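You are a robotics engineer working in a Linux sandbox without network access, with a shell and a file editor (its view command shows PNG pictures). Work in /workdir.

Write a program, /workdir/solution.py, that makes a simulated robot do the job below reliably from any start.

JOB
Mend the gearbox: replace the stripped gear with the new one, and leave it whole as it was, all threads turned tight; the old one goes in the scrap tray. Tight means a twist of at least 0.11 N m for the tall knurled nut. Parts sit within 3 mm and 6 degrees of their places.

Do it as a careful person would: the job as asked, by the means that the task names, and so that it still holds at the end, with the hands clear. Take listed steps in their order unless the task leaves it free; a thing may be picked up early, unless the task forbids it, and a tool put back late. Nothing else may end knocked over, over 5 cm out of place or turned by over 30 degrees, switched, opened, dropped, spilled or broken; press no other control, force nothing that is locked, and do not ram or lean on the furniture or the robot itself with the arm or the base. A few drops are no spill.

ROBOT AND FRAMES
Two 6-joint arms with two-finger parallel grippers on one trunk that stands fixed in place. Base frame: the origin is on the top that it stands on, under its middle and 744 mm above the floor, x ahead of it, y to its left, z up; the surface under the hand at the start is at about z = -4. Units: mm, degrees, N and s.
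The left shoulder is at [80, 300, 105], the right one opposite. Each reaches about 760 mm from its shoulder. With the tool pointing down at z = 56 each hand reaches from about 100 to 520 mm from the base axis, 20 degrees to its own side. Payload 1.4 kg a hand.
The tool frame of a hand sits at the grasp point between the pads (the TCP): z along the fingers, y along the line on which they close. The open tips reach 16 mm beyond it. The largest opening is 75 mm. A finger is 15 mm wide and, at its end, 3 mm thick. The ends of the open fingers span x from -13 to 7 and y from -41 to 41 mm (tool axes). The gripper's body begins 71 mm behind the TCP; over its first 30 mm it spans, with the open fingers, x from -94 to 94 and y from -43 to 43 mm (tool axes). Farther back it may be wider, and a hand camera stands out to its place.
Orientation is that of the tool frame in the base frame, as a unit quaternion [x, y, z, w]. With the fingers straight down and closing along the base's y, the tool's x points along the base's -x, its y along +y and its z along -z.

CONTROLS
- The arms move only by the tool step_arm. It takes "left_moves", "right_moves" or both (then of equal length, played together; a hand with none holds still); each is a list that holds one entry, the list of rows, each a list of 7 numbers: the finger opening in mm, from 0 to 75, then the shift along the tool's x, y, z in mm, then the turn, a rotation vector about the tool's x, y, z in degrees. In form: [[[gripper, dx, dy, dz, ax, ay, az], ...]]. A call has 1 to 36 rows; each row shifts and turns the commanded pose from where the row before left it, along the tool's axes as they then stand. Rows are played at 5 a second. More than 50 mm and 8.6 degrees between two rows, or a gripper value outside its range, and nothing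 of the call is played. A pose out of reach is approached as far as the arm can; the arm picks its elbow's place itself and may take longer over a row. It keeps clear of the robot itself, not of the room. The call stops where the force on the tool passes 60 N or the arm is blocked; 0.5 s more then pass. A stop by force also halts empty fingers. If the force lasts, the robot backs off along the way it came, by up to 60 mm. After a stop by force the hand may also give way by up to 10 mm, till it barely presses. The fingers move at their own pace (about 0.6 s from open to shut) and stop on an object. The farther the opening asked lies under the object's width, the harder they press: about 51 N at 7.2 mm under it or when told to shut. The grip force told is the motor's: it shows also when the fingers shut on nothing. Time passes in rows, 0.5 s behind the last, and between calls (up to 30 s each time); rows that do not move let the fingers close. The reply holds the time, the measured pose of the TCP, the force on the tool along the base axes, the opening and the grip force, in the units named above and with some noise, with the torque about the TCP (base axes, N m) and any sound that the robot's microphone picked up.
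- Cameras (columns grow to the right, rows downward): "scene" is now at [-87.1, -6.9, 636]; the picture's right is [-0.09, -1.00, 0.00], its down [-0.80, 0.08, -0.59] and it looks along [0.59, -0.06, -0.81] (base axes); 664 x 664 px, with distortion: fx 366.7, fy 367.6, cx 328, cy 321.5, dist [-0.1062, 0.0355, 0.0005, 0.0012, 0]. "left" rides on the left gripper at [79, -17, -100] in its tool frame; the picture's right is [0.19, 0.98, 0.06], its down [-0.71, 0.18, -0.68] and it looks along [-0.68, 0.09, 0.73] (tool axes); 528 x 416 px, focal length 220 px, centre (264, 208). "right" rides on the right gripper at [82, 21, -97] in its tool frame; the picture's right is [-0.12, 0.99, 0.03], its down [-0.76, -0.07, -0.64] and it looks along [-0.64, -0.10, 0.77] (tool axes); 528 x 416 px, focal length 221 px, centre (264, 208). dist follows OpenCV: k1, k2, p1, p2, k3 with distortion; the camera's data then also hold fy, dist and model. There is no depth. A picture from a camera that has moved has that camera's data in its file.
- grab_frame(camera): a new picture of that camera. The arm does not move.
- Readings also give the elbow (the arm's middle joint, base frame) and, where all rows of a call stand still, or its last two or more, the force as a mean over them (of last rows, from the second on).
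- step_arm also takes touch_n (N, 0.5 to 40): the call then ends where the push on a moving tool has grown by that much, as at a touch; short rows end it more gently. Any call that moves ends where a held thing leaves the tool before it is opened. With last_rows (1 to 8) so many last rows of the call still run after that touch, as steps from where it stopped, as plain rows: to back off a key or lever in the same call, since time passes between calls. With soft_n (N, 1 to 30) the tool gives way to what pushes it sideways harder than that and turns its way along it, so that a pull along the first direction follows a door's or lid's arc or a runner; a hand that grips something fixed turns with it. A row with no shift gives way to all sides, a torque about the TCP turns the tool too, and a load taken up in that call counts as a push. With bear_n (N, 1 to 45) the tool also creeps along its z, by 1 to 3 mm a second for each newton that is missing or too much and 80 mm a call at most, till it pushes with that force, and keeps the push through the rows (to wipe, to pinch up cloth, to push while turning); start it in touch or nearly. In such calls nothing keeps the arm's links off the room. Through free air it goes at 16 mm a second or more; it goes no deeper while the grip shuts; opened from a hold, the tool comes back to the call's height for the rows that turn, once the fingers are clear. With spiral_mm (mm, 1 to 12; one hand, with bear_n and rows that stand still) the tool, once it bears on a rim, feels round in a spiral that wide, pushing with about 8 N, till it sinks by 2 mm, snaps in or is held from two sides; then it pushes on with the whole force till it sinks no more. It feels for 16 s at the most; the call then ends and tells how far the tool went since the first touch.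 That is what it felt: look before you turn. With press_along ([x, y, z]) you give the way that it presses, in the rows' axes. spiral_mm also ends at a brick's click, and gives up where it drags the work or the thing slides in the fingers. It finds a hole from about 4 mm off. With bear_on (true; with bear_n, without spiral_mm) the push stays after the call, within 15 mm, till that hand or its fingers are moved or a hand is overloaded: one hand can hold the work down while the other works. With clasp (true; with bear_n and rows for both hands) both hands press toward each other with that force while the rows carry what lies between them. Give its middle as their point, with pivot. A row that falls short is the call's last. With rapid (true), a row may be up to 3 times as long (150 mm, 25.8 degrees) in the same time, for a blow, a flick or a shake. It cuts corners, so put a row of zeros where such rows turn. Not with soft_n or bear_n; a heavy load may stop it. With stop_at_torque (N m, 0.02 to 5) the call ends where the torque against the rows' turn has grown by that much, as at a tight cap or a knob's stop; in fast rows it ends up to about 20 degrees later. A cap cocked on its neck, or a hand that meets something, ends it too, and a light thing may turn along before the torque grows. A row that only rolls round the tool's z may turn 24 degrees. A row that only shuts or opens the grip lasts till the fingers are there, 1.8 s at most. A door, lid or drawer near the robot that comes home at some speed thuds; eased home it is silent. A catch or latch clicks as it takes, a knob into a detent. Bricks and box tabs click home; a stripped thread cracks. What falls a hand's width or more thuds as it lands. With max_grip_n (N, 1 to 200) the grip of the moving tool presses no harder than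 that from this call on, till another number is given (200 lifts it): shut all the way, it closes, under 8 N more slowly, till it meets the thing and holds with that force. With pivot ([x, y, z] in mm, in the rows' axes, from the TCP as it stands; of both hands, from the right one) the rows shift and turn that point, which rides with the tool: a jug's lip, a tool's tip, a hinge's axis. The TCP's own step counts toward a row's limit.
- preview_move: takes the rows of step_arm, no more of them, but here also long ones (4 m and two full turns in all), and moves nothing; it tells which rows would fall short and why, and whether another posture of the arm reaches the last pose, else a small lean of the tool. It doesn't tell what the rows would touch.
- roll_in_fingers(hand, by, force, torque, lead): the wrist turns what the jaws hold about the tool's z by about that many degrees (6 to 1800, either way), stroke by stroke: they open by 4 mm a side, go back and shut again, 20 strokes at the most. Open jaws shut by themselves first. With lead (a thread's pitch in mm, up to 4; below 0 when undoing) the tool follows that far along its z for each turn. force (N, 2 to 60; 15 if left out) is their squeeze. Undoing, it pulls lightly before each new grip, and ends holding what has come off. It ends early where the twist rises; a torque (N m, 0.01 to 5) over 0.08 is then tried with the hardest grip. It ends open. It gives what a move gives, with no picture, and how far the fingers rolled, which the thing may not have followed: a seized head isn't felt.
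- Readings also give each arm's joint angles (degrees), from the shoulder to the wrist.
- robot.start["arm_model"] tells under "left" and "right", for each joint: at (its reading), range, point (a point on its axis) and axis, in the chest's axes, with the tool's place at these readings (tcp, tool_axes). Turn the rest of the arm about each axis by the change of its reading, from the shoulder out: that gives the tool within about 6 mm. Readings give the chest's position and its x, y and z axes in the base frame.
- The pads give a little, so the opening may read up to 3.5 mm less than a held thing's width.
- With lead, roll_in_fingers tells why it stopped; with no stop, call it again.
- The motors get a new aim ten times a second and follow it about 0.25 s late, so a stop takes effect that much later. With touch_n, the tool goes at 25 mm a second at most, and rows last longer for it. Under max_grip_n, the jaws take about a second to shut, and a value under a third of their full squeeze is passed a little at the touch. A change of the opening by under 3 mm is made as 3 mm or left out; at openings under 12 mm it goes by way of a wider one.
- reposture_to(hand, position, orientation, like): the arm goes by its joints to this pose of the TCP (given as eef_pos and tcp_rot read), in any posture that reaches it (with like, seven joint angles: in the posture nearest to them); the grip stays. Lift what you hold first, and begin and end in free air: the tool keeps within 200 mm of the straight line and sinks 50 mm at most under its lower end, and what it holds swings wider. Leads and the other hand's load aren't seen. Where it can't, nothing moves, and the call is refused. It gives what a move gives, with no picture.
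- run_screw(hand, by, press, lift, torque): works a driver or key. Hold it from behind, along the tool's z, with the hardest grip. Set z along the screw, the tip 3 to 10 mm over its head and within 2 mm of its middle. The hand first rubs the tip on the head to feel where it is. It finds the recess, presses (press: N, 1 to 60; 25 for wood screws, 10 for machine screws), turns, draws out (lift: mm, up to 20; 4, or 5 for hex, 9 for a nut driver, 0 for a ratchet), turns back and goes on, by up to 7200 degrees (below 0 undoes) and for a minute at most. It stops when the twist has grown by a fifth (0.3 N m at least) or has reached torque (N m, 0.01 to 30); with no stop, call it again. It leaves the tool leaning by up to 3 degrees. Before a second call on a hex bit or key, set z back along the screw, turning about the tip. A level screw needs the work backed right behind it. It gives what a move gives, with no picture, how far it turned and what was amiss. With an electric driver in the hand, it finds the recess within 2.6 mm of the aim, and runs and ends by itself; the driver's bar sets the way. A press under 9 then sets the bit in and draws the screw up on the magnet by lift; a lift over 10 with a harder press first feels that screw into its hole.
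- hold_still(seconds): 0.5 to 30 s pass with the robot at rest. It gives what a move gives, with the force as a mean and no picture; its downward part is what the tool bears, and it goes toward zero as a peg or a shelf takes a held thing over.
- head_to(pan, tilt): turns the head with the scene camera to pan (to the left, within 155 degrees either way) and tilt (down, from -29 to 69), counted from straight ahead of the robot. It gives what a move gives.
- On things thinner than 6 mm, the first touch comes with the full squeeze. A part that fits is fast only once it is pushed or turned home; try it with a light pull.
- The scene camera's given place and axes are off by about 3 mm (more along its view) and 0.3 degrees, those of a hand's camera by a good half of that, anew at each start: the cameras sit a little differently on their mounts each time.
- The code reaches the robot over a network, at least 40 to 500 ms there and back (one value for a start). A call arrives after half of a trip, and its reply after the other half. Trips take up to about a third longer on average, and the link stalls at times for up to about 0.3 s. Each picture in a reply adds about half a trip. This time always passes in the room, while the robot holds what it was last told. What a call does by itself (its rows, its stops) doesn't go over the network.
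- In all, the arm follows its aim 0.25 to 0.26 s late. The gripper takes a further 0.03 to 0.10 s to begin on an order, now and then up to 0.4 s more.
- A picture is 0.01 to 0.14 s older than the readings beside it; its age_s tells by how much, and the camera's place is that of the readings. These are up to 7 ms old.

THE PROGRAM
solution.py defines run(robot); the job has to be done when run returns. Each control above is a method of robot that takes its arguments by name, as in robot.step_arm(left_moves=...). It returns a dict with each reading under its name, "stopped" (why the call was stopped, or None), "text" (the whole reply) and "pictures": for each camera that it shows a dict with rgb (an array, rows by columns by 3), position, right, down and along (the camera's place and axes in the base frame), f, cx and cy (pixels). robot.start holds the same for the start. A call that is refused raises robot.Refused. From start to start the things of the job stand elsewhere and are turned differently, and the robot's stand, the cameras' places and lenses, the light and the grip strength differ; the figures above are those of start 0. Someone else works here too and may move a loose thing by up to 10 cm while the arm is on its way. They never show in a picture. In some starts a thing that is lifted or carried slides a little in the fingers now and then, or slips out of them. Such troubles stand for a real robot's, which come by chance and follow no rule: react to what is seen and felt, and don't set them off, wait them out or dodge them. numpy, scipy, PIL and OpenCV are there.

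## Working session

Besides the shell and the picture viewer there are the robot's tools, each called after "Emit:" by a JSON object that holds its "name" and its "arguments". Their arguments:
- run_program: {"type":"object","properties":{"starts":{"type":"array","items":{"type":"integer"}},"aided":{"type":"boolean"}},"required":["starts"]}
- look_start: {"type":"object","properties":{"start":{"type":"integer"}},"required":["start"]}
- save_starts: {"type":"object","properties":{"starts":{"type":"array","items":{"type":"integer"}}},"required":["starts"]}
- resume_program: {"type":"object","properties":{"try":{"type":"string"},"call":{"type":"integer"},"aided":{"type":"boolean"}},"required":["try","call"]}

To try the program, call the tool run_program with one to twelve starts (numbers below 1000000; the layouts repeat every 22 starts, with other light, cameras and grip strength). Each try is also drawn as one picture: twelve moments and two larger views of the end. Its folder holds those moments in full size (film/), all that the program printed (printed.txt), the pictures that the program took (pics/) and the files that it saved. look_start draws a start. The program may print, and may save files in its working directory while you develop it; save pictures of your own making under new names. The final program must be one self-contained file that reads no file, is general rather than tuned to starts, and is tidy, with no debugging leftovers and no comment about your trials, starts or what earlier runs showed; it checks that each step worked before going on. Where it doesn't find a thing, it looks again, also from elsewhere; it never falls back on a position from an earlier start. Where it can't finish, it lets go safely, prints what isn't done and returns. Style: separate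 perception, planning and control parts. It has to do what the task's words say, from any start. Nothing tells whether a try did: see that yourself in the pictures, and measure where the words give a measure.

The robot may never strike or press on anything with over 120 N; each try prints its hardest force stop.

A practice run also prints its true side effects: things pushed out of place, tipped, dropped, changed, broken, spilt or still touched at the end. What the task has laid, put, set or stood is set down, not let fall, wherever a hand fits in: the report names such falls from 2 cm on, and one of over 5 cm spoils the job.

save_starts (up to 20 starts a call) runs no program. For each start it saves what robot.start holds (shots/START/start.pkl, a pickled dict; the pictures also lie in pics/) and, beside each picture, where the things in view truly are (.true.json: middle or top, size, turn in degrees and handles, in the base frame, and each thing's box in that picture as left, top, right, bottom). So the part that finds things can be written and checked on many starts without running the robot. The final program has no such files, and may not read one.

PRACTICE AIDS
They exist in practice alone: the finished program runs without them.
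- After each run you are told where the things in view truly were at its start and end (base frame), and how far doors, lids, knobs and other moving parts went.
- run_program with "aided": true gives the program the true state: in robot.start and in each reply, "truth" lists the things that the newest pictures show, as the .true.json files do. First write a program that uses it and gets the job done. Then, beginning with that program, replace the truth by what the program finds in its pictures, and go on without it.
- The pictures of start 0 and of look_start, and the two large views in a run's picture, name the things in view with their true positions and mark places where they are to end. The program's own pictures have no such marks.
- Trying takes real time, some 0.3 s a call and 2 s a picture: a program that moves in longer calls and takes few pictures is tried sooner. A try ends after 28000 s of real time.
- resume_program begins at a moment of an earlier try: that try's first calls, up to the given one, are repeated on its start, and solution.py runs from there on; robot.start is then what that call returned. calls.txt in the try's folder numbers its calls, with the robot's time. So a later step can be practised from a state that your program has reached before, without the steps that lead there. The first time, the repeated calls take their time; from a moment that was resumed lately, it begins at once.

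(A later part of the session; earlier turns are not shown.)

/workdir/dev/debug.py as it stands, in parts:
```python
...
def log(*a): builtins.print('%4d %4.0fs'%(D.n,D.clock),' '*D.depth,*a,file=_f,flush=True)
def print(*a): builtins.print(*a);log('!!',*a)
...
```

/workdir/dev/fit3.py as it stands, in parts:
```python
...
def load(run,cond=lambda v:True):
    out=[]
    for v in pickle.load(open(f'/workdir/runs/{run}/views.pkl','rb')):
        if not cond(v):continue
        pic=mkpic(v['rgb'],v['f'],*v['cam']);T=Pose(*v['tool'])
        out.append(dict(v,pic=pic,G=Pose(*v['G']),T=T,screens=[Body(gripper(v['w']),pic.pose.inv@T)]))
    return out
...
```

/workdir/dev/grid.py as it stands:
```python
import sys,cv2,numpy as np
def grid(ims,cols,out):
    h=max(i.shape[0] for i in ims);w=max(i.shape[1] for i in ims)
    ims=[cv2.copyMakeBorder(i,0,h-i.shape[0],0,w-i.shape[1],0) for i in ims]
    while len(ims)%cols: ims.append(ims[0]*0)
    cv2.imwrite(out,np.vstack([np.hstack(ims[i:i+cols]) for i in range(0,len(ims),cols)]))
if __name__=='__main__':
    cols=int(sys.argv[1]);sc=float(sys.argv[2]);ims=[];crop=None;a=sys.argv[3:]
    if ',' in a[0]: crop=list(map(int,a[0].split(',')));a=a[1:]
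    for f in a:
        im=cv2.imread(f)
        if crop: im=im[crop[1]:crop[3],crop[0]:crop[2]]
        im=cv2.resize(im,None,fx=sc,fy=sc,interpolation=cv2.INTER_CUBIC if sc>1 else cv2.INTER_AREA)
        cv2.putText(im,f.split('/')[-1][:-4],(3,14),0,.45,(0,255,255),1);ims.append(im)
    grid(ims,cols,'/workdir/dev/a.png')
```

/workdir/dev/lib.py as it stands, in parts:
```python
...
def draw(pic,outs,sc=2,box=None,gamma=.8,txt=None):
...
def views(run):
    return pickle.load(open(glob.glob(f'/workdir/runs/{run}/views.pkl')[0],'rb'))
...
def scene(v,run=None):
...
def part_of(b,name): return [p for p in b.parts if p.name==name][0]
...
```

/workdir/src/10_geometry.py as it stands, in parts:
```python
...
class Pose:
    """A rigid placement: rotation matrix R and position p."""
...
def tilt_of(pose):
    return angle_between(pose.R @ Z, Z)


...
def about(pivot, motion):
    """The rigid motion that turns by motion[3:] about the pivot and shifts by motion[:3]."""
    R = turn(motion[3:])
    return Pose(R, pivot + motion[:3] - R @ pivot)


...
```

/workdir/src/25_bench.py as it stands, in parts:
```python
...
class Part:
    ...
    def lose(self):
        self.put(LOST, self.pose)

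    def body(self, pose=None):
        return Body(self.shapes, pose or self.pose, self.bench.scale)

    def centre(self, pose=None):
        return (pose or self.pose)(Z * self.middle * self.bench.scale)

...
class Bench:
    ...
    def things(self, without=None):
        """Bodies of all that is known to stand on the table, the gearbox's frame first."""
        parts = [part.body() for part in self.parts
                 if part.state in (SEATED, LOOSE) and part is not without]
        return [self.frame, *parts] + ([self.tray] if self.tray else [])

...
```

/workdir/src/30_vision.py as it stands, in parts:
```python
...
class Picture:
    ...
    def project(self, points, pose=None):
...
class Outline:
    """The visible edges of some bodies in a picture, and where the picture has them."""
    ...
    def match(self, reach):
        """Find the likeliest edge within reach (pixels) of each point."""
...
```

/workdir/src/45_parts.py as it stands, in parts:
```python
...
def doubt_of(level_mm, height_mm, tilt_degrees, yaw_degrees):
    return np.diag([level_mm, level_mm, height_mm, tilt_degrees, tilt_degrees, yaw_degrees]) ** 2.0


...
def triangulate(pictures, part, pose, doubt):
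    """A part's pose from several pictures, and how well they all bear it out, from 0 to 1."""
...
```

```bash
cd /workdir && sed -n '/fit inner nut/,/tighten inner/p' runs/026_start112/log.txt | cut -c1-220 | head -70; echo; sed -n '/fit outer nut/,/tighten outer/p' runs/026_start92/log.txt | grep -v WATCH| cut -c1-220 | head -50
```

```text
 409  515s  fit inner nut
 409  515s   find inner nut loose [ 129.6 -136.3   13.6] tilt 0 | true-est [-3.5 -1.6 -0.6] tilt 0 
 409  515s    find inner nut loose [ 129.6 -136.3   13.6] tilt 0 | true-est [-3.5 -1.6 -0.6] tilt 0 
 412  515s    grasp left lean 0 world 0 roll -15 at [106.5 -90.6  -4.4] 
 413  517s    WATCH scene 0 9 [205.8   4.7 104.1] [(array([102., -90.,   4.]), 0), (array([207., -63.,   4.]), 0)]
 413  517s    WATCH left 0 9 [205.8   4.7 104.1] [(array([102., -90.,   4.]), 0), (array([207., -63.,   4.]), 0)]
 414  518s    WATCH scene 2 9 [174.4 -36.1  86.2] [(array([102., -90.,   4.]), 0), (array([207., -63.,   4.]), 0)]
 414  518s    WATCH left 2 9 [174.4 -36.1  86.2] [(array([102., -90.,   4.]), 0), (array([207., -63.,   4.]), 0)]
 415  519s    WATCH scene 4 9 [130.9 -73.6  61.2] [(array([102., -90.,   4.]), 0), (array([207., -63.,   4.]), 0)]
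 415  519s    WATCH left 4 9 [130.9 -73.6  61.2] [(array([102., -90.,   4.]), 0), (array([207., -63.,   4.]), 0)]
 416  521s    WATCH scene 6 9 [104.8 -88.9  49.9] [(array([102., -90.,   4.]), 0), (array([207., -63.,   4.]), 0)]
 416  521s    WATCH left 6 9 [104.8 -88.9  49.9] [(array([102., -90.,   4.]), 0), (array([207., -63.,   4.]), 0)]
 417  522s    WATCH scene 8 9 [107.5 -90.5  49.9] [(array([102., -90.,   4.]), 0), (array([207., -63.,   4.]), 0)]
 417  522s    WATCH left 8 9 [107.5 -90.5  49.9] [(array([102., -90.,   4.]), 0), (array([207., -63.,   4.]), 0)]
 418  522s     look 30 left NOFIX [-0. -0. -0. -0.  0. -0.] s 0.962 drift [-0.  -0.2  0. ]
 418  522s       sight inner nut 107 0.87 True [-0.8 -1.2 -0.  -0.1 -0.  -0. ]
 418  522s    confirm inner nut moved [-0.8 -1.2 -0.  -0.1 -0.  -0. ] 
 429  534s   take inner nut held [ 131.7 -137.6   24.2] tilt 0 | true-est [-3.5  0.6 -0.2] tilt 1 w 14.5 
 432  539s    look 31 left fix [-0.1 -0.2  0.6 -0.2 -0.  -0. ] s 0.962 drift [-0.1  0.1 -0.1]
 432  539s      sight inner nut 69 0.77 True [ 0.  -0.1  0.   0.   0.  -0. ]
 432  539s      sight inner nut 68 0.78 True [-0.2  0.   1.6 -0.5 -0.3 -0. ]
 432  539s   check_hold inner nut held [-44.6  -0.8 106.2] tilt 0 | true-est [0.1 0.4 2.8] tilt 1 place [-0.7  0.  33.6] 
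 439  546s   lower 4.0 
 442  549s   _let_go inner nut loose [-46.3  -0.   86.9] tilt 0 | true-est [-0.1  0.7  2.1] tilt 0 w 28.3 
 443  549s    look 32 left fix [-0.  -0.2  0.2 -0.1 -0.   0. ] s 0.962 drift [-0.1  0.  -0. ]
 443  549s      sight inner nut 107 0.95 True [-0.8  0.6  3.8 -0.3  0.1 -0. ]
 443  549s   confirm inner nut moved [-0.8  0.6  3.8 -0.3  0.1 -0. ] 
 443  549s  !! Trouble: the inner nut isn't down in its seat.
 443  549s  recover
 446  553s  fit inner nut
 449  557s    look_round [227.   96.4  20. ] 0 
 455  565s     look 33 left fix [-0.5  0.2 -0.9  0.2  0.  -0. ] s 0.962 drift [-0.  -0.2 -0.1]
 457  567s     look 34 left fix [-0.5 -1.   0.5 -0.2  0.  -0.1] s 0.962 drift [ 0.1 -0.1 -0.3]
 459  569s     look 35 left fix [ 0.5 -1.   0.8 -0.2 -0.1  0.1] s 0.962 drift [-0.2  0.4 -0.2]
 459  569s    look_round [231.6  49.8  89.8] 3 
 464  575s      look 36 left fix [ 0.4 -0.3  0.9 -0.1 -0.1  0. ] s 0.962 drift [-0.1 -0.2 -0.6]
 466  577s      look 37 left fix [ 0.5  1.1 -0.1  0.1  0.1  0.1] s 0.961 drift [ 0.4  0.1 -0.1]
 468  579s      look 38 left fix [-0.1  1.  -0.8  0.3  0.1 -0. ] s 0.961 drift [ 0.1 -0.  -0.2]
 468  579s     look_round [228.3  96.2  94.8] 3 
 468  579s    _measure inner nut seated [-46.3   0.2  89.4] tilt 0 | true-est [-0.1  0.5 -0.4] tilt 0 cpu 1.1
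 468  579s   find inner nut seated [-46.3   0.2  89.4] tilt 0 | true-est [-0.1  0.5 -0.4] tilt 0 cpu 6.6
 468  579s  tighten inner nut

 522  788s  fit outer nut
 522  788s   find outer nut loose [  42.7 -142.6   13. ] tilt 0 | true-est [-0.5 -1.1  1. ] tilt 0 
 522  788s    find outer nut loose [  42.7 -142.6   13. ] tilt 0 | true-est [-0.5 -1.1  1. ] tilt 0 
 524  788s    grasp left lean 0 world 0 roll -1 at [149.2  90.2  -5.4] 
 533  806s     look 32 left fix [-0.   1.  -0.1  0.2  0.2  0.1] s 0.989 drift [0.1 0.1 0.1]
 533  806s       sight outer nut 107 0.00 False [0. 0. 0. 0. 0. 0.]
 539  814s      look 33 left fix [-1.1 -0.8 -0.3 -0.   0.  -0.3] s 0.989 drift [0.  0.2 0.4]
 541  817s      look 34 left fix [-0.   0.2 -0.2  0.1  0.  -0. ] s 0.989 drift [0.5 0.4 0.1]
 543  820s      look 35 left fix [ 0.1 -0.4  0.  -0.2 -0.   0. ] s 0.989 drift [-0.1 -0.1  0.1]
 543  820s     look_round [149.2  90.2  28. ] 3 
 543  820s       sight outer nut 107 0.00 False [0. 0. 0. 0. 0. 0.]
 543  820s       sight outer nut 107 0.00 False [0. 0. 0. 0. 0. 0.]
 543  820s       sight outer nut 107 0.00 False [0. 0. 0. 0. 0. 0.]
 543  820s       sight outer nut 107 0.00 False [0. 0. 0. 0. 0. 0.]
 543  820s       sight outer nut 107 0.00 False [0. 0. 0. 0. 0. 0.]
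 543  820s       sight outer nut 107 0.00 False [0. 0. 0. 0. 0. 0.]
 543  820s  !! Trouble: the outer nut isn't where it should be.
 543  820s  recover
 545  823s  fit outer nut
 552  834s     look 36 left fix [-0.1 -0.2 -0.6  0.  -0.1  0. ] s 0.990 drift [ 0.2  0.  -0.1]
 554  837s     look 37 left fix [-0.2  0.1  0.5  0.1  0.  -0.1] s 0.989 drift [-0.1  0.1  0.1]
 556  839s     look 38 left fix [ 0.2  0.  -0.2 -0.  -0.1  0.2] s 0.989 drift [ 0.7 -0.   0.3]
 556  839s    look_round [220.4  41.5   5. ] 3 
 561  846s      look 39 left fix [ 0.3 -0.   0.1  0.  -0.1  0.1] s 0.989 drift [ 0.1 -0.1 -0.2]
 563  849s      look 40 left fix [ 0.2  0.2 -0.6  0.  -0.   0. ] s 0.989 drift [ 0.1 -0.   0.4]
 565  851s      look 41 left fix [-0.1 -0.2 -0.3 -0.  -0.  -0. ] s 0.989 drift [0.1 0.2 0.2]
 565  851s     look_round [212.8  40.   20.3] 3 
 565  851s    _measure outer nut loose [ 95.2 -81.3  12.8] tilt 0 | true-est [-0.6 -0.1  1.2] tilt 0 cpu 1.1
 565  851s   find outer nut loose [ 95.2 -81.3  12.8] tilt 0 | true-est [-0.6 -0.1  1.2] tilt 0 cpu 6.2
 565  851s    find outer nut loose [ 95.2 -81.3  12.8] tilt 0 | true-est [-0.6 -0.1  1.2] tilt 0 
 567  851s    grasp left lean 0 world 0 roll -8 at [212.7  40.4  -5.6] 
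 569  855s     look 42 left fix [ 0.3 -0.2 -0.1  0.  -0.1 -0.1] s 0.989 drift [-0.1  0.3  0.3]
 569  855s       sight outer nut 107 0.87 True [-0.1 -0.   0.   0.  -0.1  0. ]
 569  855s    confirm outer nut moved [-0.1 -0.   0.   0.  -0.1  0. ] 
 579  869s   take outer nut held [ 95.  -81.7  24.1] tilt 0 | true-est [-0.4  0.3  0.9] tilt 0 w 14.3 
 582  873s    look 43 left fix [-0.2  0.1  1.  -0.  -0.  -0.1] s 0.989 drift [-0.4  0.1  0.3]
 582  873s      sight outer nut 64 0.86 True [-0.  0. -0. -0. -0. -0.]
 582  873s      sight outer nut 64 0.89 True [ 0.2 -0.2 -0.4 -0.5 -0.6 -0. ]
 582  873s   check_hold outer nut held [ 45.6   0.8 110.9] tilt 0 | true-est [ 0.1 -0.5  0.1] tilt 1 place [-1.3  0.  33.9] 
 593  886s   lower 5.8 
 596  891s   _let_go outer nut loose [48.   0.3 91.1] tilt 1 | true-est [-0.3 -0.1  0.9] tilt 0 w 29.2 
 597  891s    look 44 left fix [-0.3 -0.2  0.3  0.   0.  -0. ] s 0.989 drift [0.3 0.2 0.4]
 597  891s      sight outer nut 107 0.96 True [-0.3 -0.4  2.8 -0.4 -0.2 -0. ]
 597  891s   confirm outer nut moved [-0.3 -0.4  2.8 -0.4 -0.2 -0. ] 
 597  891s  tighten outer nut
```

```bash
cd /workdir && grep WATCH runs/026_start92/log.txt | grep scene | tail -9 | cut -c1-200; python - <<'E'
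import re,glob,numpy as np
rows=[]
for f in sorted(glob.glob('runs/02[0236]*/log.txt')):
    L=open(f).read().splitlines()
    s=float(re.search(r'true scale ([\d.]+)',L[0]).group(1))
    cur=None
    for i,l in enumerate(L):
        if re.search(r's  fit (inner|outer) nut',l): cur='fit'
        elif re.search(r's  (tighten|take_off|scrap|fit|recover)',l): cur=l.split()[2]
        if cur=='fit' and '_let_go' in l and 'nut' in l and 'true-est' in l:
            a=[np.array(x.split(),float) for x in re.findall(r'\[([^\]]+)\]',l)]
            if a[0][2]<70: continue
            low=float(L[i-1].split()[-1]) if 'lower' in L[i-1] else np.nan
            c=next(x for x in L[i:] if 'confirm' in x or 'Trouble' in x)
            m=np.array(re.findall(r'\[([^\]]+)\]',c)[0].split(),float) if 'confirm' in c else np.zeros(6)*np.nan
            rows.append((f[5:17],s,low,a[0][2]+a[1][2]-85.8*s,4.3+m[2]))
        if cur=='tighten' and 'confirm' in l: pass
A=np.array([r[1:] for r in rows])
print(len(A));print(np.nanpercentile(A,[0,10,50,90,100],axis=0).round(2))
E
```

```text
 342  532s    WATCH scene 8 9 [406.8 179.8  50.2] [(array([406., 182.,   8.]), 0), (array([148.,  92.,   8.]), 0)]
 525  790s    WATCH scene 0 16 [268.2 163.3 117.6] [(array([287., 189.,  80.]), 0), (array([148.,  92.,   8.]), 0)]
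 526  793s    WATCH scene 2 16 [245.2 143.1 111.3] [(array([287., 189.,  80.]), 0), (array([148.,  92.,   8.]), 0)]
 527  795s    WATCH scene 4 16 [222.8 124.9 103.6] [(array([287., 189.,  80.]), 0), (array([148.,  92.,   8.]), 0)]
 528  797s    WATCH scene 6 16 [198.2 110.6  96.8] [(array([287., 189.,  80.]), 0), (array([148.,  92.,   8.]), 0)]
 529  799s    WATCH scene 8 16 [174.5  98.3  90.8] [(array([287., 189.,  80.]), 0), (array([148.,  92.,   8.]), 0)]
 530  802s    WATCH scene 10 16 [148.   88.6  84.2] [(array([287., 189.,  80.]), 0), (array([148.,  92.,   8.]), 0)]
 531  804s    WATCH scene 12 16 [147.9  89.8  63.1] [(array([287., 189.,  80.]), 0), (array([213.,  43.,   8.]), 0)]
 532  806s    WATCH scene 14 16 [148.9  89.6  52.4] []
74
[[0.92 1.5  4.56 2.5 ]
 [0.93 3.2  4.64 4.73]
 [0.97 4.3  5.65 5.85]
 [0.99 5.71 6.38 7.1 ]
 [1.   6.3  6.93 8.1 ]]
```

```bash
cd /workdir && python - <<'E'
import re,glob,numpy as np,pickle
rows=[]
for f in sorted(glob.glob('runs/02[026]*/log.txt')):
    L=open(f).read().splitlines()
    s=float(re.search(r'true scale ([\d.]+)',L[0]).group(1))
    V=pickle.load(open(f.replace('log.txt','views.pkl'),'rb'))
    end=[np.array(x['centre']) for x in V[-1]['truth'] if 'nut' in x['name']]
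    zend=min(e[2] for e in end)
    cur=None
    for i,l in enumerate(L):
        if re.search(r's  fit (inner|outer) nut',l): cur='fit'
        elif re.search(r's  (tighten|take_off|scrap|fit|recover)',l): cur=l.split()[2]
        if cur=='fit' and '_let_go' in l and 'nut' in l and 'true-est' in l:
            a=[np.array(x.split(),float) for x in re.findall(r'\[([^\]]+)\]',l)]
            if a[0][2]<70: continue
            low=float(L[i-1].split()[-1]) if 'lower' in L[i-1] else np.nan
            k=int(re.search(r'look (\d+)',L[i+1]).group(1))
            z=max(x['centre'][2] for x in V[k]['truth'] if 'nut' in x['name'])
            c=next(x for x in L[i:] if 'confirm' in x or 'Trouble' in x)
            m=np.array(re.findall(r'\[([^\]]+)\]',c)[0].split(),float) if 'confirm' in c else np.zeros(6)*np.nan
            j=next(j for j in range(i,len(L)) if 'is tight' in L[j])
            m2=np.array(re.findall(r'\[([^\]]+)\]',L[j-1])[0].split(),float)
            j0=max(k for k in range(j) if ' tighten' in L[k])
            rows.append((s,low,z-zend,4.3+m[2],m2[2],int(L[j].split()[0])-int(L[j0].split()[0])))
A=np.array(sorted(rows));np.set_printoptions(precision=2,suppress=True)
print('scale, lower, true proud, seen proud, seen tight, calls');print(A)
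E
grep -h "lower" runs/02[0236]*/log.txt | awk '$NF>6.4{print $NF}' | sort -n | tr '\n' ' '
```

```text
scale, lower, true proud, seen proud, seen tight, calls
[[  0.92   3.1    4.     5.1    0.4  105.  ]
 [  0.92   3.5    4.     5.1    0.9  114.  ]
 [  0.93   3.2    4.     5.9    1.3  141.  ]
 [  0.93   3.6    4.     6.1    1.9  135.  ]
 [  0.93   3.8    5.     5.8    1.4  149.  ]
 [  0.93   4.1    4.     5.6    1.7  130.  ]
 [  0.93   4.1    4.     5.7    1.2  135.  ]
 [  0.93   4.1    5.     6.4    1.   144.  ]
 [  0.95   3.1    4.     5.1    0.7  123.  ]
 [  0.95   3.8    4.     5.1    1.4  128.  ]
 [  0.95   3.8    4.     5.3    0.2  121.  ]
 [  0.95   3.9    4.     6.2    0.6  137.  ]
 [  0.95   4.4    4.     5.7    1.4  131.  ]
 [  0.95   4.7    4.     7.1    0.4  119.  ]
 [  0.95   4.8    4.     5.3    1.5  139.  ]
 [  0.95   4.9    4.     5.2    1.1  146.  ]
 [  0.96   2.7    3.     4.7    0.8  116.  ]
 [  0.96   3.6    4.     5.3    1.4  125.  ]
 [  0.96   3.6    4.     5.5    1.3  119.  ]
 [  0.96   4.1    4.     4.4   -1.3  137.  ]
 [  0.96   4.3    4.     5.6    1.1  126.  ]
 [  0.96   4.5    3.     5.4    0.6  134.  ]
 [  0.97   1.5    5.     5.9   -1.7  136.  ]
 [  0.97   2.9    5.     5.1   -0.7  116.  ]
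 [  0.97   3.6    5.     6.1    0.9  161.  ]
 [  0.97   3.8    4.     2.7   -0.4  120.  ]
 [  0.97   4.     5.     5.4    1.2  164.  ]
 [  0.97   4.     5.     5.6    1.1  121.  ]
 [  0.97   4.     5.     8.1    1.7  162.  ]
 [  0.97   4.1    4.     5.2    0.   119.  ]
 [  0.97   4.1    4.     5.3    0.6  118.  ]
 [  0.97   4.2    4.     5.    -0.3  122.  ]
 [  0.97   4.8    5.     6.     0.3  163.  ]
 [  0.97   5.1    5.     5.4    0.9  131.  ]
 [  0.97   4.4    6.     6.3    1.4  150.  ]
 [  0.97   4.7    5.     5.7   -0.4  142.  ]
 [  0.97   5.5    5.     6.2    0.2  139.  ]
 [  0.97   5.5    6.     6.2    0.8  155.  ]
 [  0.98   4.4    4.     3.8    1.6  147.  ]
 [  0.98   4.4    4.     6.3    0.2  137.  ]
 [  0.98   5.1    4.     4.7    1.1  136.  ]
 [  0.98   5.3    4.     6.1    1.1  127.  ]
 [  0.99   4.6    6.     6.2    1.2  150.  ]
 [  0.99   4.6    6.     6.6    0.8  157.  ]
 [  0.99   4.9    5.     6.6    1.6  137.  ]
 [  0.99   5.8    5.     6.1    0.5  129.  ]
 [  0.99   5.8    6.     7.1    1.4  176.  ]
 [  0.99   5.8    6.     7.8    1.3  157.  ]
 [  1.     3.6    4.     4.8   -0.   115.  ]
 [  1.     4.     5.     5.8    1.5  130.  ]
 [  1.     4.3    5.     6.2    1.2  133.  ]
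 [  1.     6.1    4.     6.1    1.5  127.  ]]
7.6 7.8 8.3 8.3 8.6 9.7 9.8 10.5 15.5 19.3 19.9 
```

```bash
cd /workdir && sed -n '/  scrap stripped/,$p' runs/023_start40/log.txt | grep -v "look [0-9]\|sight" | cut -c1-190 | head -70; grep -n "look [0-9]" runs/023_start40/log.txt | awk '{print $1,$2,$3,$4,$5,$6}' | tail -45 | tr '\n' ';'
```

```text
 220  305s  scrap stripped gear
 220  305s    find stripped gear seated [-10.2  -2.8  65.4] tilt 0 
 224  305s    grasp left lean 0 world 0 roll 7 at [303.2  96.9  49.2] 
 235  320s   take stripped gear held [-9.8 -2.6 91.5] tilt 0 | true-est [0.9 0.4 0.5] tilt 0 w 14.0 
 239  322s   FAULT drop stripped gear held [ 83.7   8.  116.9] tilt 6 | true-est [ 0.1 -1.3  0.1] tilt 6 6 14
 242  325s   FAULT now stripped gear held [ 84.    7.9 117.1] tilt 6 | true-est [ -9.6   6.4 -94.1] tilt 35
 242  325s  !! Trouble: the held thing left the tool.
 242  325s  recover
 245  328s  scrap stripped gear
 257  342s     look_round [315.1  12.4   5. ] 3 
 268  358s     look_round [315.1  12.4   5. ] 3 
 283  372s      look_round [316.8  15.7  30.1] 5 cpu 1.4
 283  372s     _measure stripped gear loose [75.2 15.  21. ] tilt 30 | true-est [-0.9 -0.8  2. ] tilt 35 cpu 1.9
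 283  372s    find stripped gear loose [75.2 15.  21. ] tilt 30 | true-est [-0.9 -0.8  2. ] tilt 35 cpu 11.3
 285  372s    grasp right lean 0 world 30 roll 36 at [316.5  16.    6.3] 
 297  387s    grasp right lean 0 world 30 roll 36 at [316.5  16.    6.3] 
 299  392s    confirm stripped gear moved [-0.2  4.3  0.3  0.  -0.  -1.4] 
 303  397s  !! Trouble: the fingers met something on their way to the stripped gear.
 303  397s  recover
 306  401s  scrap stripped gear
 318  416s     look_round [315.4  12.4   5. ] 3 
 333  432s      look_round [316.6  16.3  24.9] 5 cpu 1.5
 333  432s     _measure stripped gear loose [66.1 15.6 11.7] tilt 143 | true-est [ 8.3 -1.4 11.3] tilt 35 cpu 1.9
 333  432s    find stripped gear loose [66.1 15.6 11.7] tilt 143 | true-est [ 8.3 -1.4 11.3] tilt 35 cpu 6.3
 335  432s    grasp right lean 156 world 17 roll 50 at [316.6  12.9  15.6] 
 346  443s     look_round [316.9  15.2  32.5] 3 
 346  443s    confirm stripped gear moved [-0.4  0.8 -0.4 -0.  -0.  -0.3] cpu 1.3
 356  456s  !! Trouble: the fingers met something on their way to the stripped gear.
 356  456s  recover
 358  459s  scrap stripped gear
 371  473s     look_round [316.5  15.9  20. ] 3 
 381  488s     look_round [305.4  86.5  87.7] 3 
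 390  498s     look_round [233.9 150.6  20. ] 3 
 399  510s     look_round [299.7 -13.4  20. ] 3 
 414  523s      look_round [322.8  23.6  34.7] 5 cpu 1.4
 414  523s     _measure stripped gear loose [57.2 21.6 15.8] tilt 135 | true-est [ 9.8 -0.8 13.2] tilt 46 cpu 1.8
 414  523s    find stripped gear loose [57.2 21.6 15.8] tilt 135 | true-est [ 9.8 -0.8 13.2] tilt 46 cpu 17.2
 415  523s    grasp left lean 138 world 3 roll -49 at [323.   20.3  18.8] 
 417  527s    confirm stripped gear moved [ 0.9 -0.3 -0.   0.   0.   0.6] 
 420  531s  !! Trouble: the fingers met something on their way to the stripped gear.
 420  531s  recover
 422  534s  scrap stripped gear
 435  549s     look_round [324.1  22.7  20. ] 3 
 450  562s      look_round [323.   24.4  34.6] 5 cpu 1.4
 450  562s     _measure stripped gear loose [56.6 21.5 16.2] tilt 133 | true-est [10.4 -0.7 12.8] tilt 46 cpu 1.8
 450  562s    find stripped gear loose [56.6 21.5 16.2] tilt 133 | true-est [10.4 -0.7 12.8] tilt 46 cpu 5.5
 452  562s    grasp left lean 139 world 6 roll -49 at [323.   20.6  18.9] 
 454  566s    confirm stripped gear moved [ 0.6 -0.2  0.  -0.  -0.  -1.7] 
 457  571s  !! Trouble: the fingers met something on their way to the stripped gear.
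 457  571s  recover
 459  574s  scrap stripped gear
 472  588s     look_round [323.9  23.2  20. ] 3 
 487  602s      look_round [323.6  24.3  33.7] 5 cpu 1.5
 487  602s     _measure stripped gear loose [56.7 22.4 15.5] tilt 132 | true-est [10.3 -1.6 13.5] tilt 46 cpu 1.8
 487  602s    find stripped gear loose [56.7 22.4 15.5] tilt 132 | true-est [10.3 -1.6 13.5] tilt 46 cpu 5.6
 487  602s    grasp None cpu 2.0
 487  602s  !! Trouble: no hand gets at the stripped gear.
 488  609s  !! Not done: scrap the stripped gear, fit the new gear, fit the lid, screw on the inner nut, screw on the outer nut.
 488  609s  real 489 cpu 75
118: 318 416s look 40 right;120: 325 422s look 41 right;121: 327 425s look 42 right;122: 329 428s look 43 right;123: 331 430s look 44 right;124: 333 432s look 45 right;129: 337 435s look 46 right;131: 342 439s look 47 right;132: 344 441s look 48 right;133: 346 443s look 49 right;145: 367 469s look 50 right;146: 369 471s look 51 right;147: 371 473s look 52 right;149: 377 484s look 53 left;150: 379 486s look 54 left;151: 381 488s look 55 left;153: 386 494s look 56 left;154: 388 496s look 57 left;155: 390 498s look 58 left;157: 395 506s look 59 left;158: 397 508s look 60 left;159: 399 510s look 61 left;161: 406 515s look 62 left;162: 408 516s look 63 left;163: 410 518s look 64 left;164: 412 520s look 65 left;165: 414 523s look 66 left;170: 417 527s look 67 left;176: 431 545s look 68 left;177: 433 547s look 69 left;178: 435 549s look 70 left;180: 442 554s look 71 left;181: 444 555s look 72 left;182: 446 558s look 73 left;183: 448 560s look 74 left;184: 450 562s look 75 left;189: 454 566s look 76 left;195: 468 584s look 77 left;196: 470 586s look 78 left;197: 472 588s look 79 left;199: 479 593s look 80 left;200: 481 595s look 81 left;201: 483 597s look 82 left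;202: 485 600s look 83 left;203: 487 602s look 84 left;
```

```bash
cd /workdir/dev && cat lib.py | head -60; cat faults.py
```

```text
import glob,pickle,sys,json,os
for f in sorted(glob.glob('/workdir/src/[0-8]*.py')): exec(compile(open(f).read(),f,'exec'))
sys.path.insert(0,'/workdir/dev')
from grid import grid
np.set_printoptions(precision=2,suppress=True,linewidth=200)
def draw(pic,outs,sc=2,box=None,gamma=.8,txt=None):
    x0,y0,x1,y1=box or (0,0,*pic.size)
    x0=max(0,int(x0));y0=max(0,int(y0));x1=int(x1);y1=int(y1)
    im=cv2.resize(pic.rgb[y0:y1,x0:x1,::-1],None,fx=sc,fy=sc,interpolation=cv2.INTER_CUBIC)
    im=(255*(im/255.)**gamma).astype(np.uint8)
    for o in outs:
        m=np.abs(o.misfit(o.pixels))
        for p,w,e in zip(o.pixels,o.weight,m):
            c=(0,255,0) if w>0 and e<.8 else (0,0,255)
            q=((p-[x0,y0]+.5)*sc-.5)
            cv2.circle(im,(int(q[0]*16),int(q[1]*16)),12 if sc>1 else 4,c,-1,cv2.LINE_AA,4)
    if txt: cv2.putText(im,txt,(3,14),0,.45,(0,255,255),1)
    return im
def mkpic(rgb,f,R,p):
    return Picture(dict(rgb=rgb,f=f,cx=264,cy=208,right=R[:,0],down=R[:,1],along=R[:,2],position=p))
def views(run):
    return pickle.load(open(glob.glob(f'/workdir/runs/{run}/views.pkl')[0],'rb'))
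_fp={}
def scene(v,run=None):
    pic=mkpic(cv2.imdecode(v['rgb'],1),v['f'],*v['cam'])
    pic.hands=[Body(fingers(w)+PALM,Pose(*p)) for p,w in v['hands']]
    b=Bench(Pose(*v['G']),v['s']);b.tray=Body(tray_shapes(*v['tray'][1]),Pose(*v['tray'][0]))
    class A: tool=Pose(*v['hands'][v['side']=='right'][0])
    for p,(st,po) in zip(b.parts,v['parts']): p.put(st,Pose(*po),A if st==HELD else None)
    if run:
        if run not in _fp:
            j=json.load(open(f'/workdir/runs/{run}/pics/000_scene.json'));j['rgb']=cv2.imread(f'/workdir/runs/{run}/pics/000_scene.png')[...,::-1]
            b0=Bench(b.gearbox,b.scale);b0.tray=b.tray
            _fp[run]=FloorPlan(Picture(j),b.table,b0.things()+[b.stand])
        b.floor_plan=_fp[run]
    return pic,b
def part_of(b,name): return [p for p in b.parts if p.name==name][0]
def arms_for(run,i):
    V=views(run);st=int(run.split('start')[1]);s=pickle.load(open(f'/workdir/shots/{st if st<40 else st%22}/start.pkl','rb'))
    arms=[Arm(None,side,s) for side in('left','right')]
    for a in arms:
        for v in V[:i+1]:
            if v['side']==a.side: a.estimate.state=v['state'].copy();a.estimate.given_mount=Pose(*v['mount']);a.joints=a.target=v['q'];a.calibrated=True
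        if V[i]['side']!=a.side: a.joints=a.target=a._rest
    return arms
Arm.admits=lambda s,t:True


# ---------------- fault injection ----------------
import os;SEED=0
_follow=Arm.follow
class FI: rng=None;plan=None;seen=[]
def follow(self,path,**k):
    b=D.bench;load=b and b.load_of(self)
    if load and len(path)>4 and D.tag.split()[0] in('park','fit','scrap') and k=={}:
        if FI.rng is None:
            FI.rng=np.random.default_rng(int(abs(SEED+self.link.robot.start["left_ft_force"][0]*1000+self.link.robot.start['left_eef_pos'][0]*10)))
            FI.plan=set(FI.rng.choice(8,2,replace=False));log('FAULT plan',FI.plan,os.getcwd())
        key=(load.name,b.old_gear.state==SEATED or load is b.old_gear)
        if key not in FI.seen:
            FI.seen.append(key)
            if len(FI.seen)-1 in FI.plan:
                n=1+int(FI.rng.uniform()**1.5*(len(path)-1))
                _follow(self,path[:n],free=False);log('FAULT drop',tell(load),n,len(path))
                self.grip(round(self.width)+12);self.grip(0);self.start_afresh()
                self.link.call('grab_frame',camera='scene');log('FAULT now',tell(load))
                raise Trouble('the held thing left the tool')
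    return _follow(self,path,**k)
Arm.follow=follow
```

```bash
cd /workdir/dev && grep -n "look 3[4-9]\|look 2[4-9]\|look 3[0-3]" ../runs/023_start40/log.txt | cut -c1-150; sed -n '/ 297  387s/,/ 303  397s/p' ../runs/023_start40/log.txt | cut -c1-150; python - <<'E'
from lib import *
V=views('023_start40');ims=[]
for i in (28,29,30,32,36,41,42,43,44,45,46,47):
    pic,b=scene(V[i]);p=b.old_gear
    c=pic.project(np.array([316.,16,15]))
    outs=[Outline(pic,[b.tray],pic.hands+[b.frame]).match(1.5)]
    if V[i]['sight']: outs.append(Outline(pic,[p.body(Pose(*V[i]['sight'][0][3]))],pic.hands+b.things(p)).match(1.5))
    ims.append(draw(pic,outs,3,(c[0]-60,c[1]-60,c[0]+60,c[1]+60),txt=str(i)))
grid(ims,4,'a.png')
E
```

```text
90: 255  340s      look 24 left fix [ 0.2  0.6  0.2 -0.1  0.2 -0. ] s 0.932 drift [ 0.2  0.4 -0.1]
91: 257  342s      look 25 left fix [-0.3 -0.2  0.9 -0.3  0.1  0. ] s 0.932 drift [ 0.1 -0.4 -0.2]
93: 264  354s      look 26 left fix [-0.2 -0.4 -0.1  0.  -0.1  0. ] s 0.932 drift [-0.2 -0.2 -0.3]
94: 266  356s      look 27 left fix [ 0.2  0.5  0.1  0.   0.1 -0. ] s 0.932 drift [ 0.2  0.1 -0.3]
95: 268  358s      look 28 left fix [ 0.2 -0.4  0.6 -0.2  0.   0.1] s 0.932 drift [ 0.  -0.2 -0.5]
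97: 275  364s       look 29 left fix [-0.1 -0.4 -0.  -0.1 -0.1 -0.1] s 0.932 drift [-0.2  0.1 -0.1]
98: 277  366s       look 30 left fix [ 0.1  0.3  0.5 -0.1  0.   0.1] s 0.932 drift [ 0.2 -0.2 -0.2]
99: 279  368s       look 31 left fix [ 0.2  0.4 -0.3  0.1 -0.  -0. ] s 0.932 drift [-0.1  0.2 -0.1]
100: 281  370s       look 32 left fix [ 0.1 -0.1 -0.7  0.1 -0.  -0. ] s 0.932 drift [-0.1 -0.1 -0.2]
101: 283  372s       look 33 left fix [ 0.4 -0.2 -0.8  0.1 -0.   0.1] s 0.932 drift [0.  0.1 0.1]
106: 291  383s    look 34 right fix [ 9.1 -4.8 -3.9 -2.8 -1.2  2.3] s 0.932 drift [-0.2 -0.2  0.2]
107: 293  385s    look 35 right fix [ 0.5 -0.2  0.4 -0.   0.1  0.1] s 0.932 drift [-0.3  0.3  0.2]
108: 295  387s    look 36 right fix [ 1.7  0.1 -0.1  0.1 -0.  -0.3] s 0.932 drift [ 0.9 -0.4  0.5]
110: 299  392s     look 37 right fix [ 0.2 -4.1  0.4  0.   0.1 -0.1] s 0.932 drift [-0.1  0.2  0.5]
116: 314  412s      look 38 right fix [0.5 1.4 0.5 0.3 0.  0.2] s 0.932 drift [-0.3 -0.2  0.4]
117: 316  414s      look 39 right fix [-1.   0.5  0.5 -0.1  0.2 -0.2] s 0.932 drift [-0.1  0.   0.2]
 297  387s    grasp right lean 0 world 30 roll 36 at [316.5  16.    6.3] 
 299  392s     look 37 right fix [ 0.2 -4.1  0.4  0.   0.1 -0.1] s 0.932 drift [-0.1  0.2  0.5]
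 299  392s       sight stripped gear 89 0.65 True [-0.2  4.3  0.3  0.  -0.  -1.4]
 299  392s    confirm stripped gear moved [-0.2  4.3  0.3  0.  -0.  -1.4] 
 303  397s  !! Trouble: the fingers met something on their way to the stripped gear.
```

View /workdir/dev/a.png

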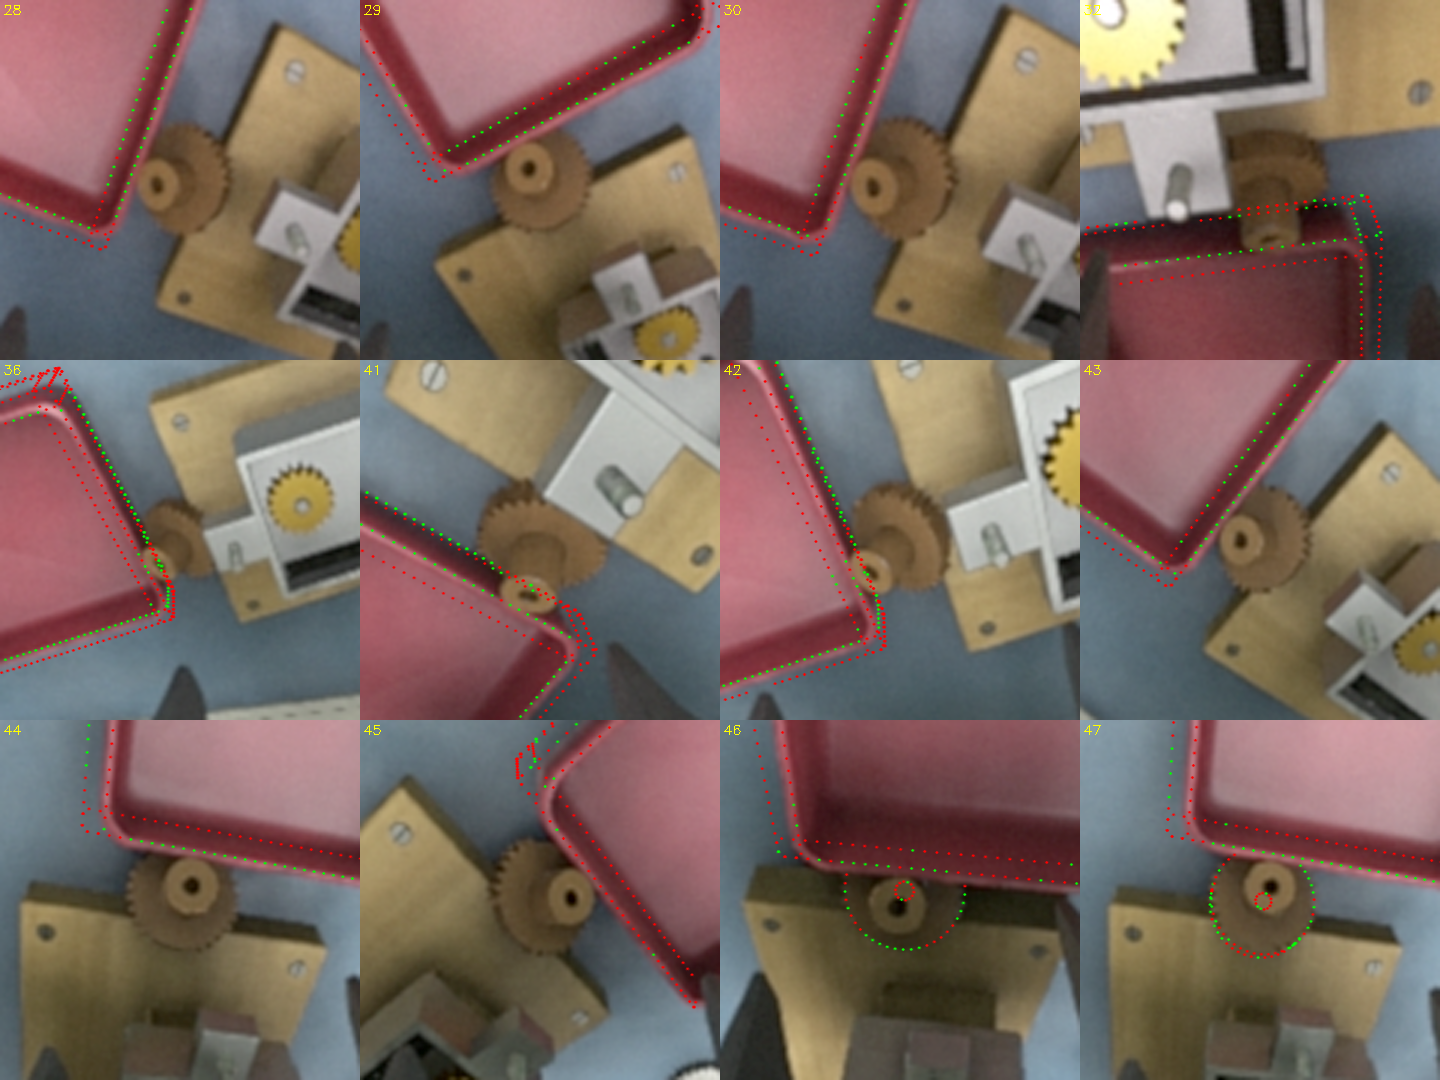

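```bash
cd /workdir/dev && cat t5.py; ls ../runs/*/views.pkl | wc -l; grep -H "_measure.*gear" ../runs/*/log.txt | grep -v "tilt 0 | true-est .* tilt 0" | grep -v "tilt 0 *\(cpu.*\)\?$" | sed 's/..\/runs\///; s/\/log.txt//' | cut -c1-150
```

```text
from lib import *
import re
ims=[]
for arg in sys.argv[1:]:
    run,name=arg.split(':')
    n=int([l for l in open(f'/workdir/runs/{run}/log.txt') if 'no hand' in l][0].split()[0])
    V=views(run);i=min(k for k,v in enumerate(V) if v['n']>n);j=max(k for k,v in enumerate(V) if v['n']<=n)
    arms=arms_for(run,j);pic,B=scene(V[i],run);P=part_of(B,name);P.put(LOOSE,P.pose);pl=Planner(B,arms)
    ims.append(scene(V[j])[0].rgb[...,::-1])
    R=[]
    for g in pl._grips(P,P.pose):
        for a in arms:
            T=P.pose@g;q=a.estimate.joints_for(T)
            if a.chain.room(q)>2.5 and abs(roll_of(a,T))<135:
                c=np.array([*pl._clearances(a,q,opening_for(P,g),P),pl._from_strange(T)])
                R.append(((c-[.5,5,8,-25]).min(),a.side,round(lean_of(g)),round(lean_of(T)),round(roll_of(a,T)),c))
    R.sort(key=lambda r:-r[0]);print(run,P.pose.p,tilt_of(P.pose),len(R))
    for r in R[:3]:print('   ',*r[1:])
grid(ims,len(ims),'a.png')
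97
018_start18: 224  361s     _measure stripped gear loose [-12.9   8.5  67.2] tilt 140 | true-est [ 0.4  0.1 -0.2] tilt 141 cpu 1.6
018_start18: 268  432s     _measure stripped gear loose [  83.3 -174.8   13. ] tilt 122 | true-est [-1.1  1.2 -1. ] tilt 123 cpu 1.4
018_start6: 232  367s     _measure stripped gear loose [-0.5 11.7 70.6] tilt 22 | true-est [-0.9 -0.6  2.4] tilt 24 cpu 1.6
018_start9: 266  429s     _measure stripped gear loose [ 0.2 -2.1 67. ] tilt 122 | true-est [ 0.   0.1 -0. ] tilt 123 cpu 1.6
019_start18: 272  387s     _measure stripped gear loose [-9.7 12.1 71.3] tilt 25 | true-est [-0.   0.7 -0.3] tilt 28 cpu 1.9
019_start9: 303  444s     _measure stripped gear loose [-13.4   6.1  67.4] tilt 120 | true-est [-0.4  0.5 -0.4] tilt 121 cpu 1.8
023_start40: 283  372s     _measure stripped gear loose [75.2 15.  21. ] tilt 30 | true-est [-0.9 -0.8  2. ] tilt 35 cpu 1.9
023_start40: 333  432s     _measure stripped gear loose [66.1 15.6 11.7] tilt 143 | true-est [ 8.3 -1.4 11.3] tilt 35 cpu 1.9
023_start40: 414  523s     _measure stripped gear loose [57.2 21.6 15.8] tilt 135 | true-est [ 9.8 -0.8 13.2] tilt 46 cpu 1.8
023_start40: 450  562s     _measure stripped gear loose [56.6 21.5 16.2] tilt 133 | true-est [10.4 -0.7 12.8] tilt 46 cpu 1.8
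023_start40: 487  602s     _measure stripped gear loose [56.7 22.4 15.5] tilt 132 | true-est [10.3 -1.6 13.5] tilt 46 cpu 1.8
023_start44: 283  386s     _measure stripped gear loose [126.8  51.1  14.7] tilt 122 | true-est [-0.4 -0.9  1.3] tilt 123 cpu 1.5
023_start44: 337  443s     _measure stripped gear loose [256.3 -40.   13.1] tilt 120 | true-est [ 0.4 -0.7 -1.1] tilt 122 cpu 1.3
023_start66: 272  366s     _measure stripped gear loose [155.6  88.8  14.9] tilt 122 | true-est [ 0.1 -1.4  1.1] tilt 123 cpu 1.3
```

```bash
cd /workdir/dev && cat > t9.py <<'E'
from lib import *
import re
for f in sorted(glob.glob('/workdir/runs/*/log.txt')):
    run=f.split('/')[-2]
    for l in open(f):
        m=re.match(r'\s*(\d+).*_measure (\w+ gear|lid) loose .*?tilt (\d+) \| true.*tilt (\d+)',l)
        if not m or int(m[4])<8: continue
        n=int(m[1]);V=views(run);j=max(k for k,v in enumerate(V) if v['n']<=n)
        if j+1>=len(V): continue
        _,B=scene(V[j+1],run);P=part_of(B,m[2]);pose=P.pose;P.lose()
        pics=[scene(V[k])[0] for k in range(j-4,j+1)]
        a,ma=triangulate(pics,P,pose,doubt_of(2,2,4,4))
        b,mb=triangulate(pics,P,a@about(P.centre(Pose()),np.r_[0,0,0,180*X]),doubt_of(2,2,4,4))
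        print(run,n,m[2],'true',m[4],'as found %.0f %.2f'%(tilt_of(a),ma),'flipped %.0f %.2f'%(tilt_of(b),mb))
E
python t9.py
```

```text
018_start18 224 stripped gear true 141 as found 140 0.73 flipped 40 0.00
018_start18 268 stripped gear true 123 as found 121 0.83 flipped 59 0.00
018_start6 232 stripped gear true 24 as found 21 0.83 flipped 161 0.49
018_start9 266 stripped gear true 123 as found 122 0.72 flipped 62 0.00
019_start18 272 stripped gear true 28 as found 25 0.82 flipped 153 0.59
019_start42 369 lid true 180 as found 180 0.79 flipped 0 0.56
019_start9 303 stripped gear true 121 as found 120 0.76 flipped 66 0.00
023_start40 283 stripped gear true 35 as found 29 0.81 flipped 153 0.48
023_start40 333 stripped gear true 35 as found 143 0.61 flipped 35 0.84
023_start40 414 stripped gear true 46 as found 135 0.61 flipped 43 0.76
023_start40 450 stripped gear true 46 as found 136 0.58 flipped 42 0.75
023_start42 387 lid true 180 as found 180 0.74 flipped 0 0.56
023_start42 532 lid true 180 as found 179 0.55 flipped 1 0.00
023_start42 675 lid true 180 as found 179 0.59 flipped 1 0.00
023_start44 283 stripped gear true 123 as found 122 0.80 flipped 58 0.00
023_start44 337 stripped gear true 122 as found 120 0.77 flipped 60 0.00
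023_start66 272 stripped gear true 123 as found 122 0.72 flipped 58 0.00
```

```bash
cd /workdir/dev && python - <<'E'
from lib import *
V=views('023_start40');ims=[]
for i in (37,):
    pic,b=scene(V[i]);p=b.old_gear
    outs=[Outline(pic,[b.frame],pic.hands+[b.tray]).match(1.5)]
    outs.append(Outline(pic,[p.body(Pose(*V[i]['sight'][0][3]))],pic.hands+b.things(p)).match(1.5))
    ims.append(draw(pic,outs,3,None,txt=str(i)))
grid(ims,1,'a.png')
E
```

```text
(no output)
```

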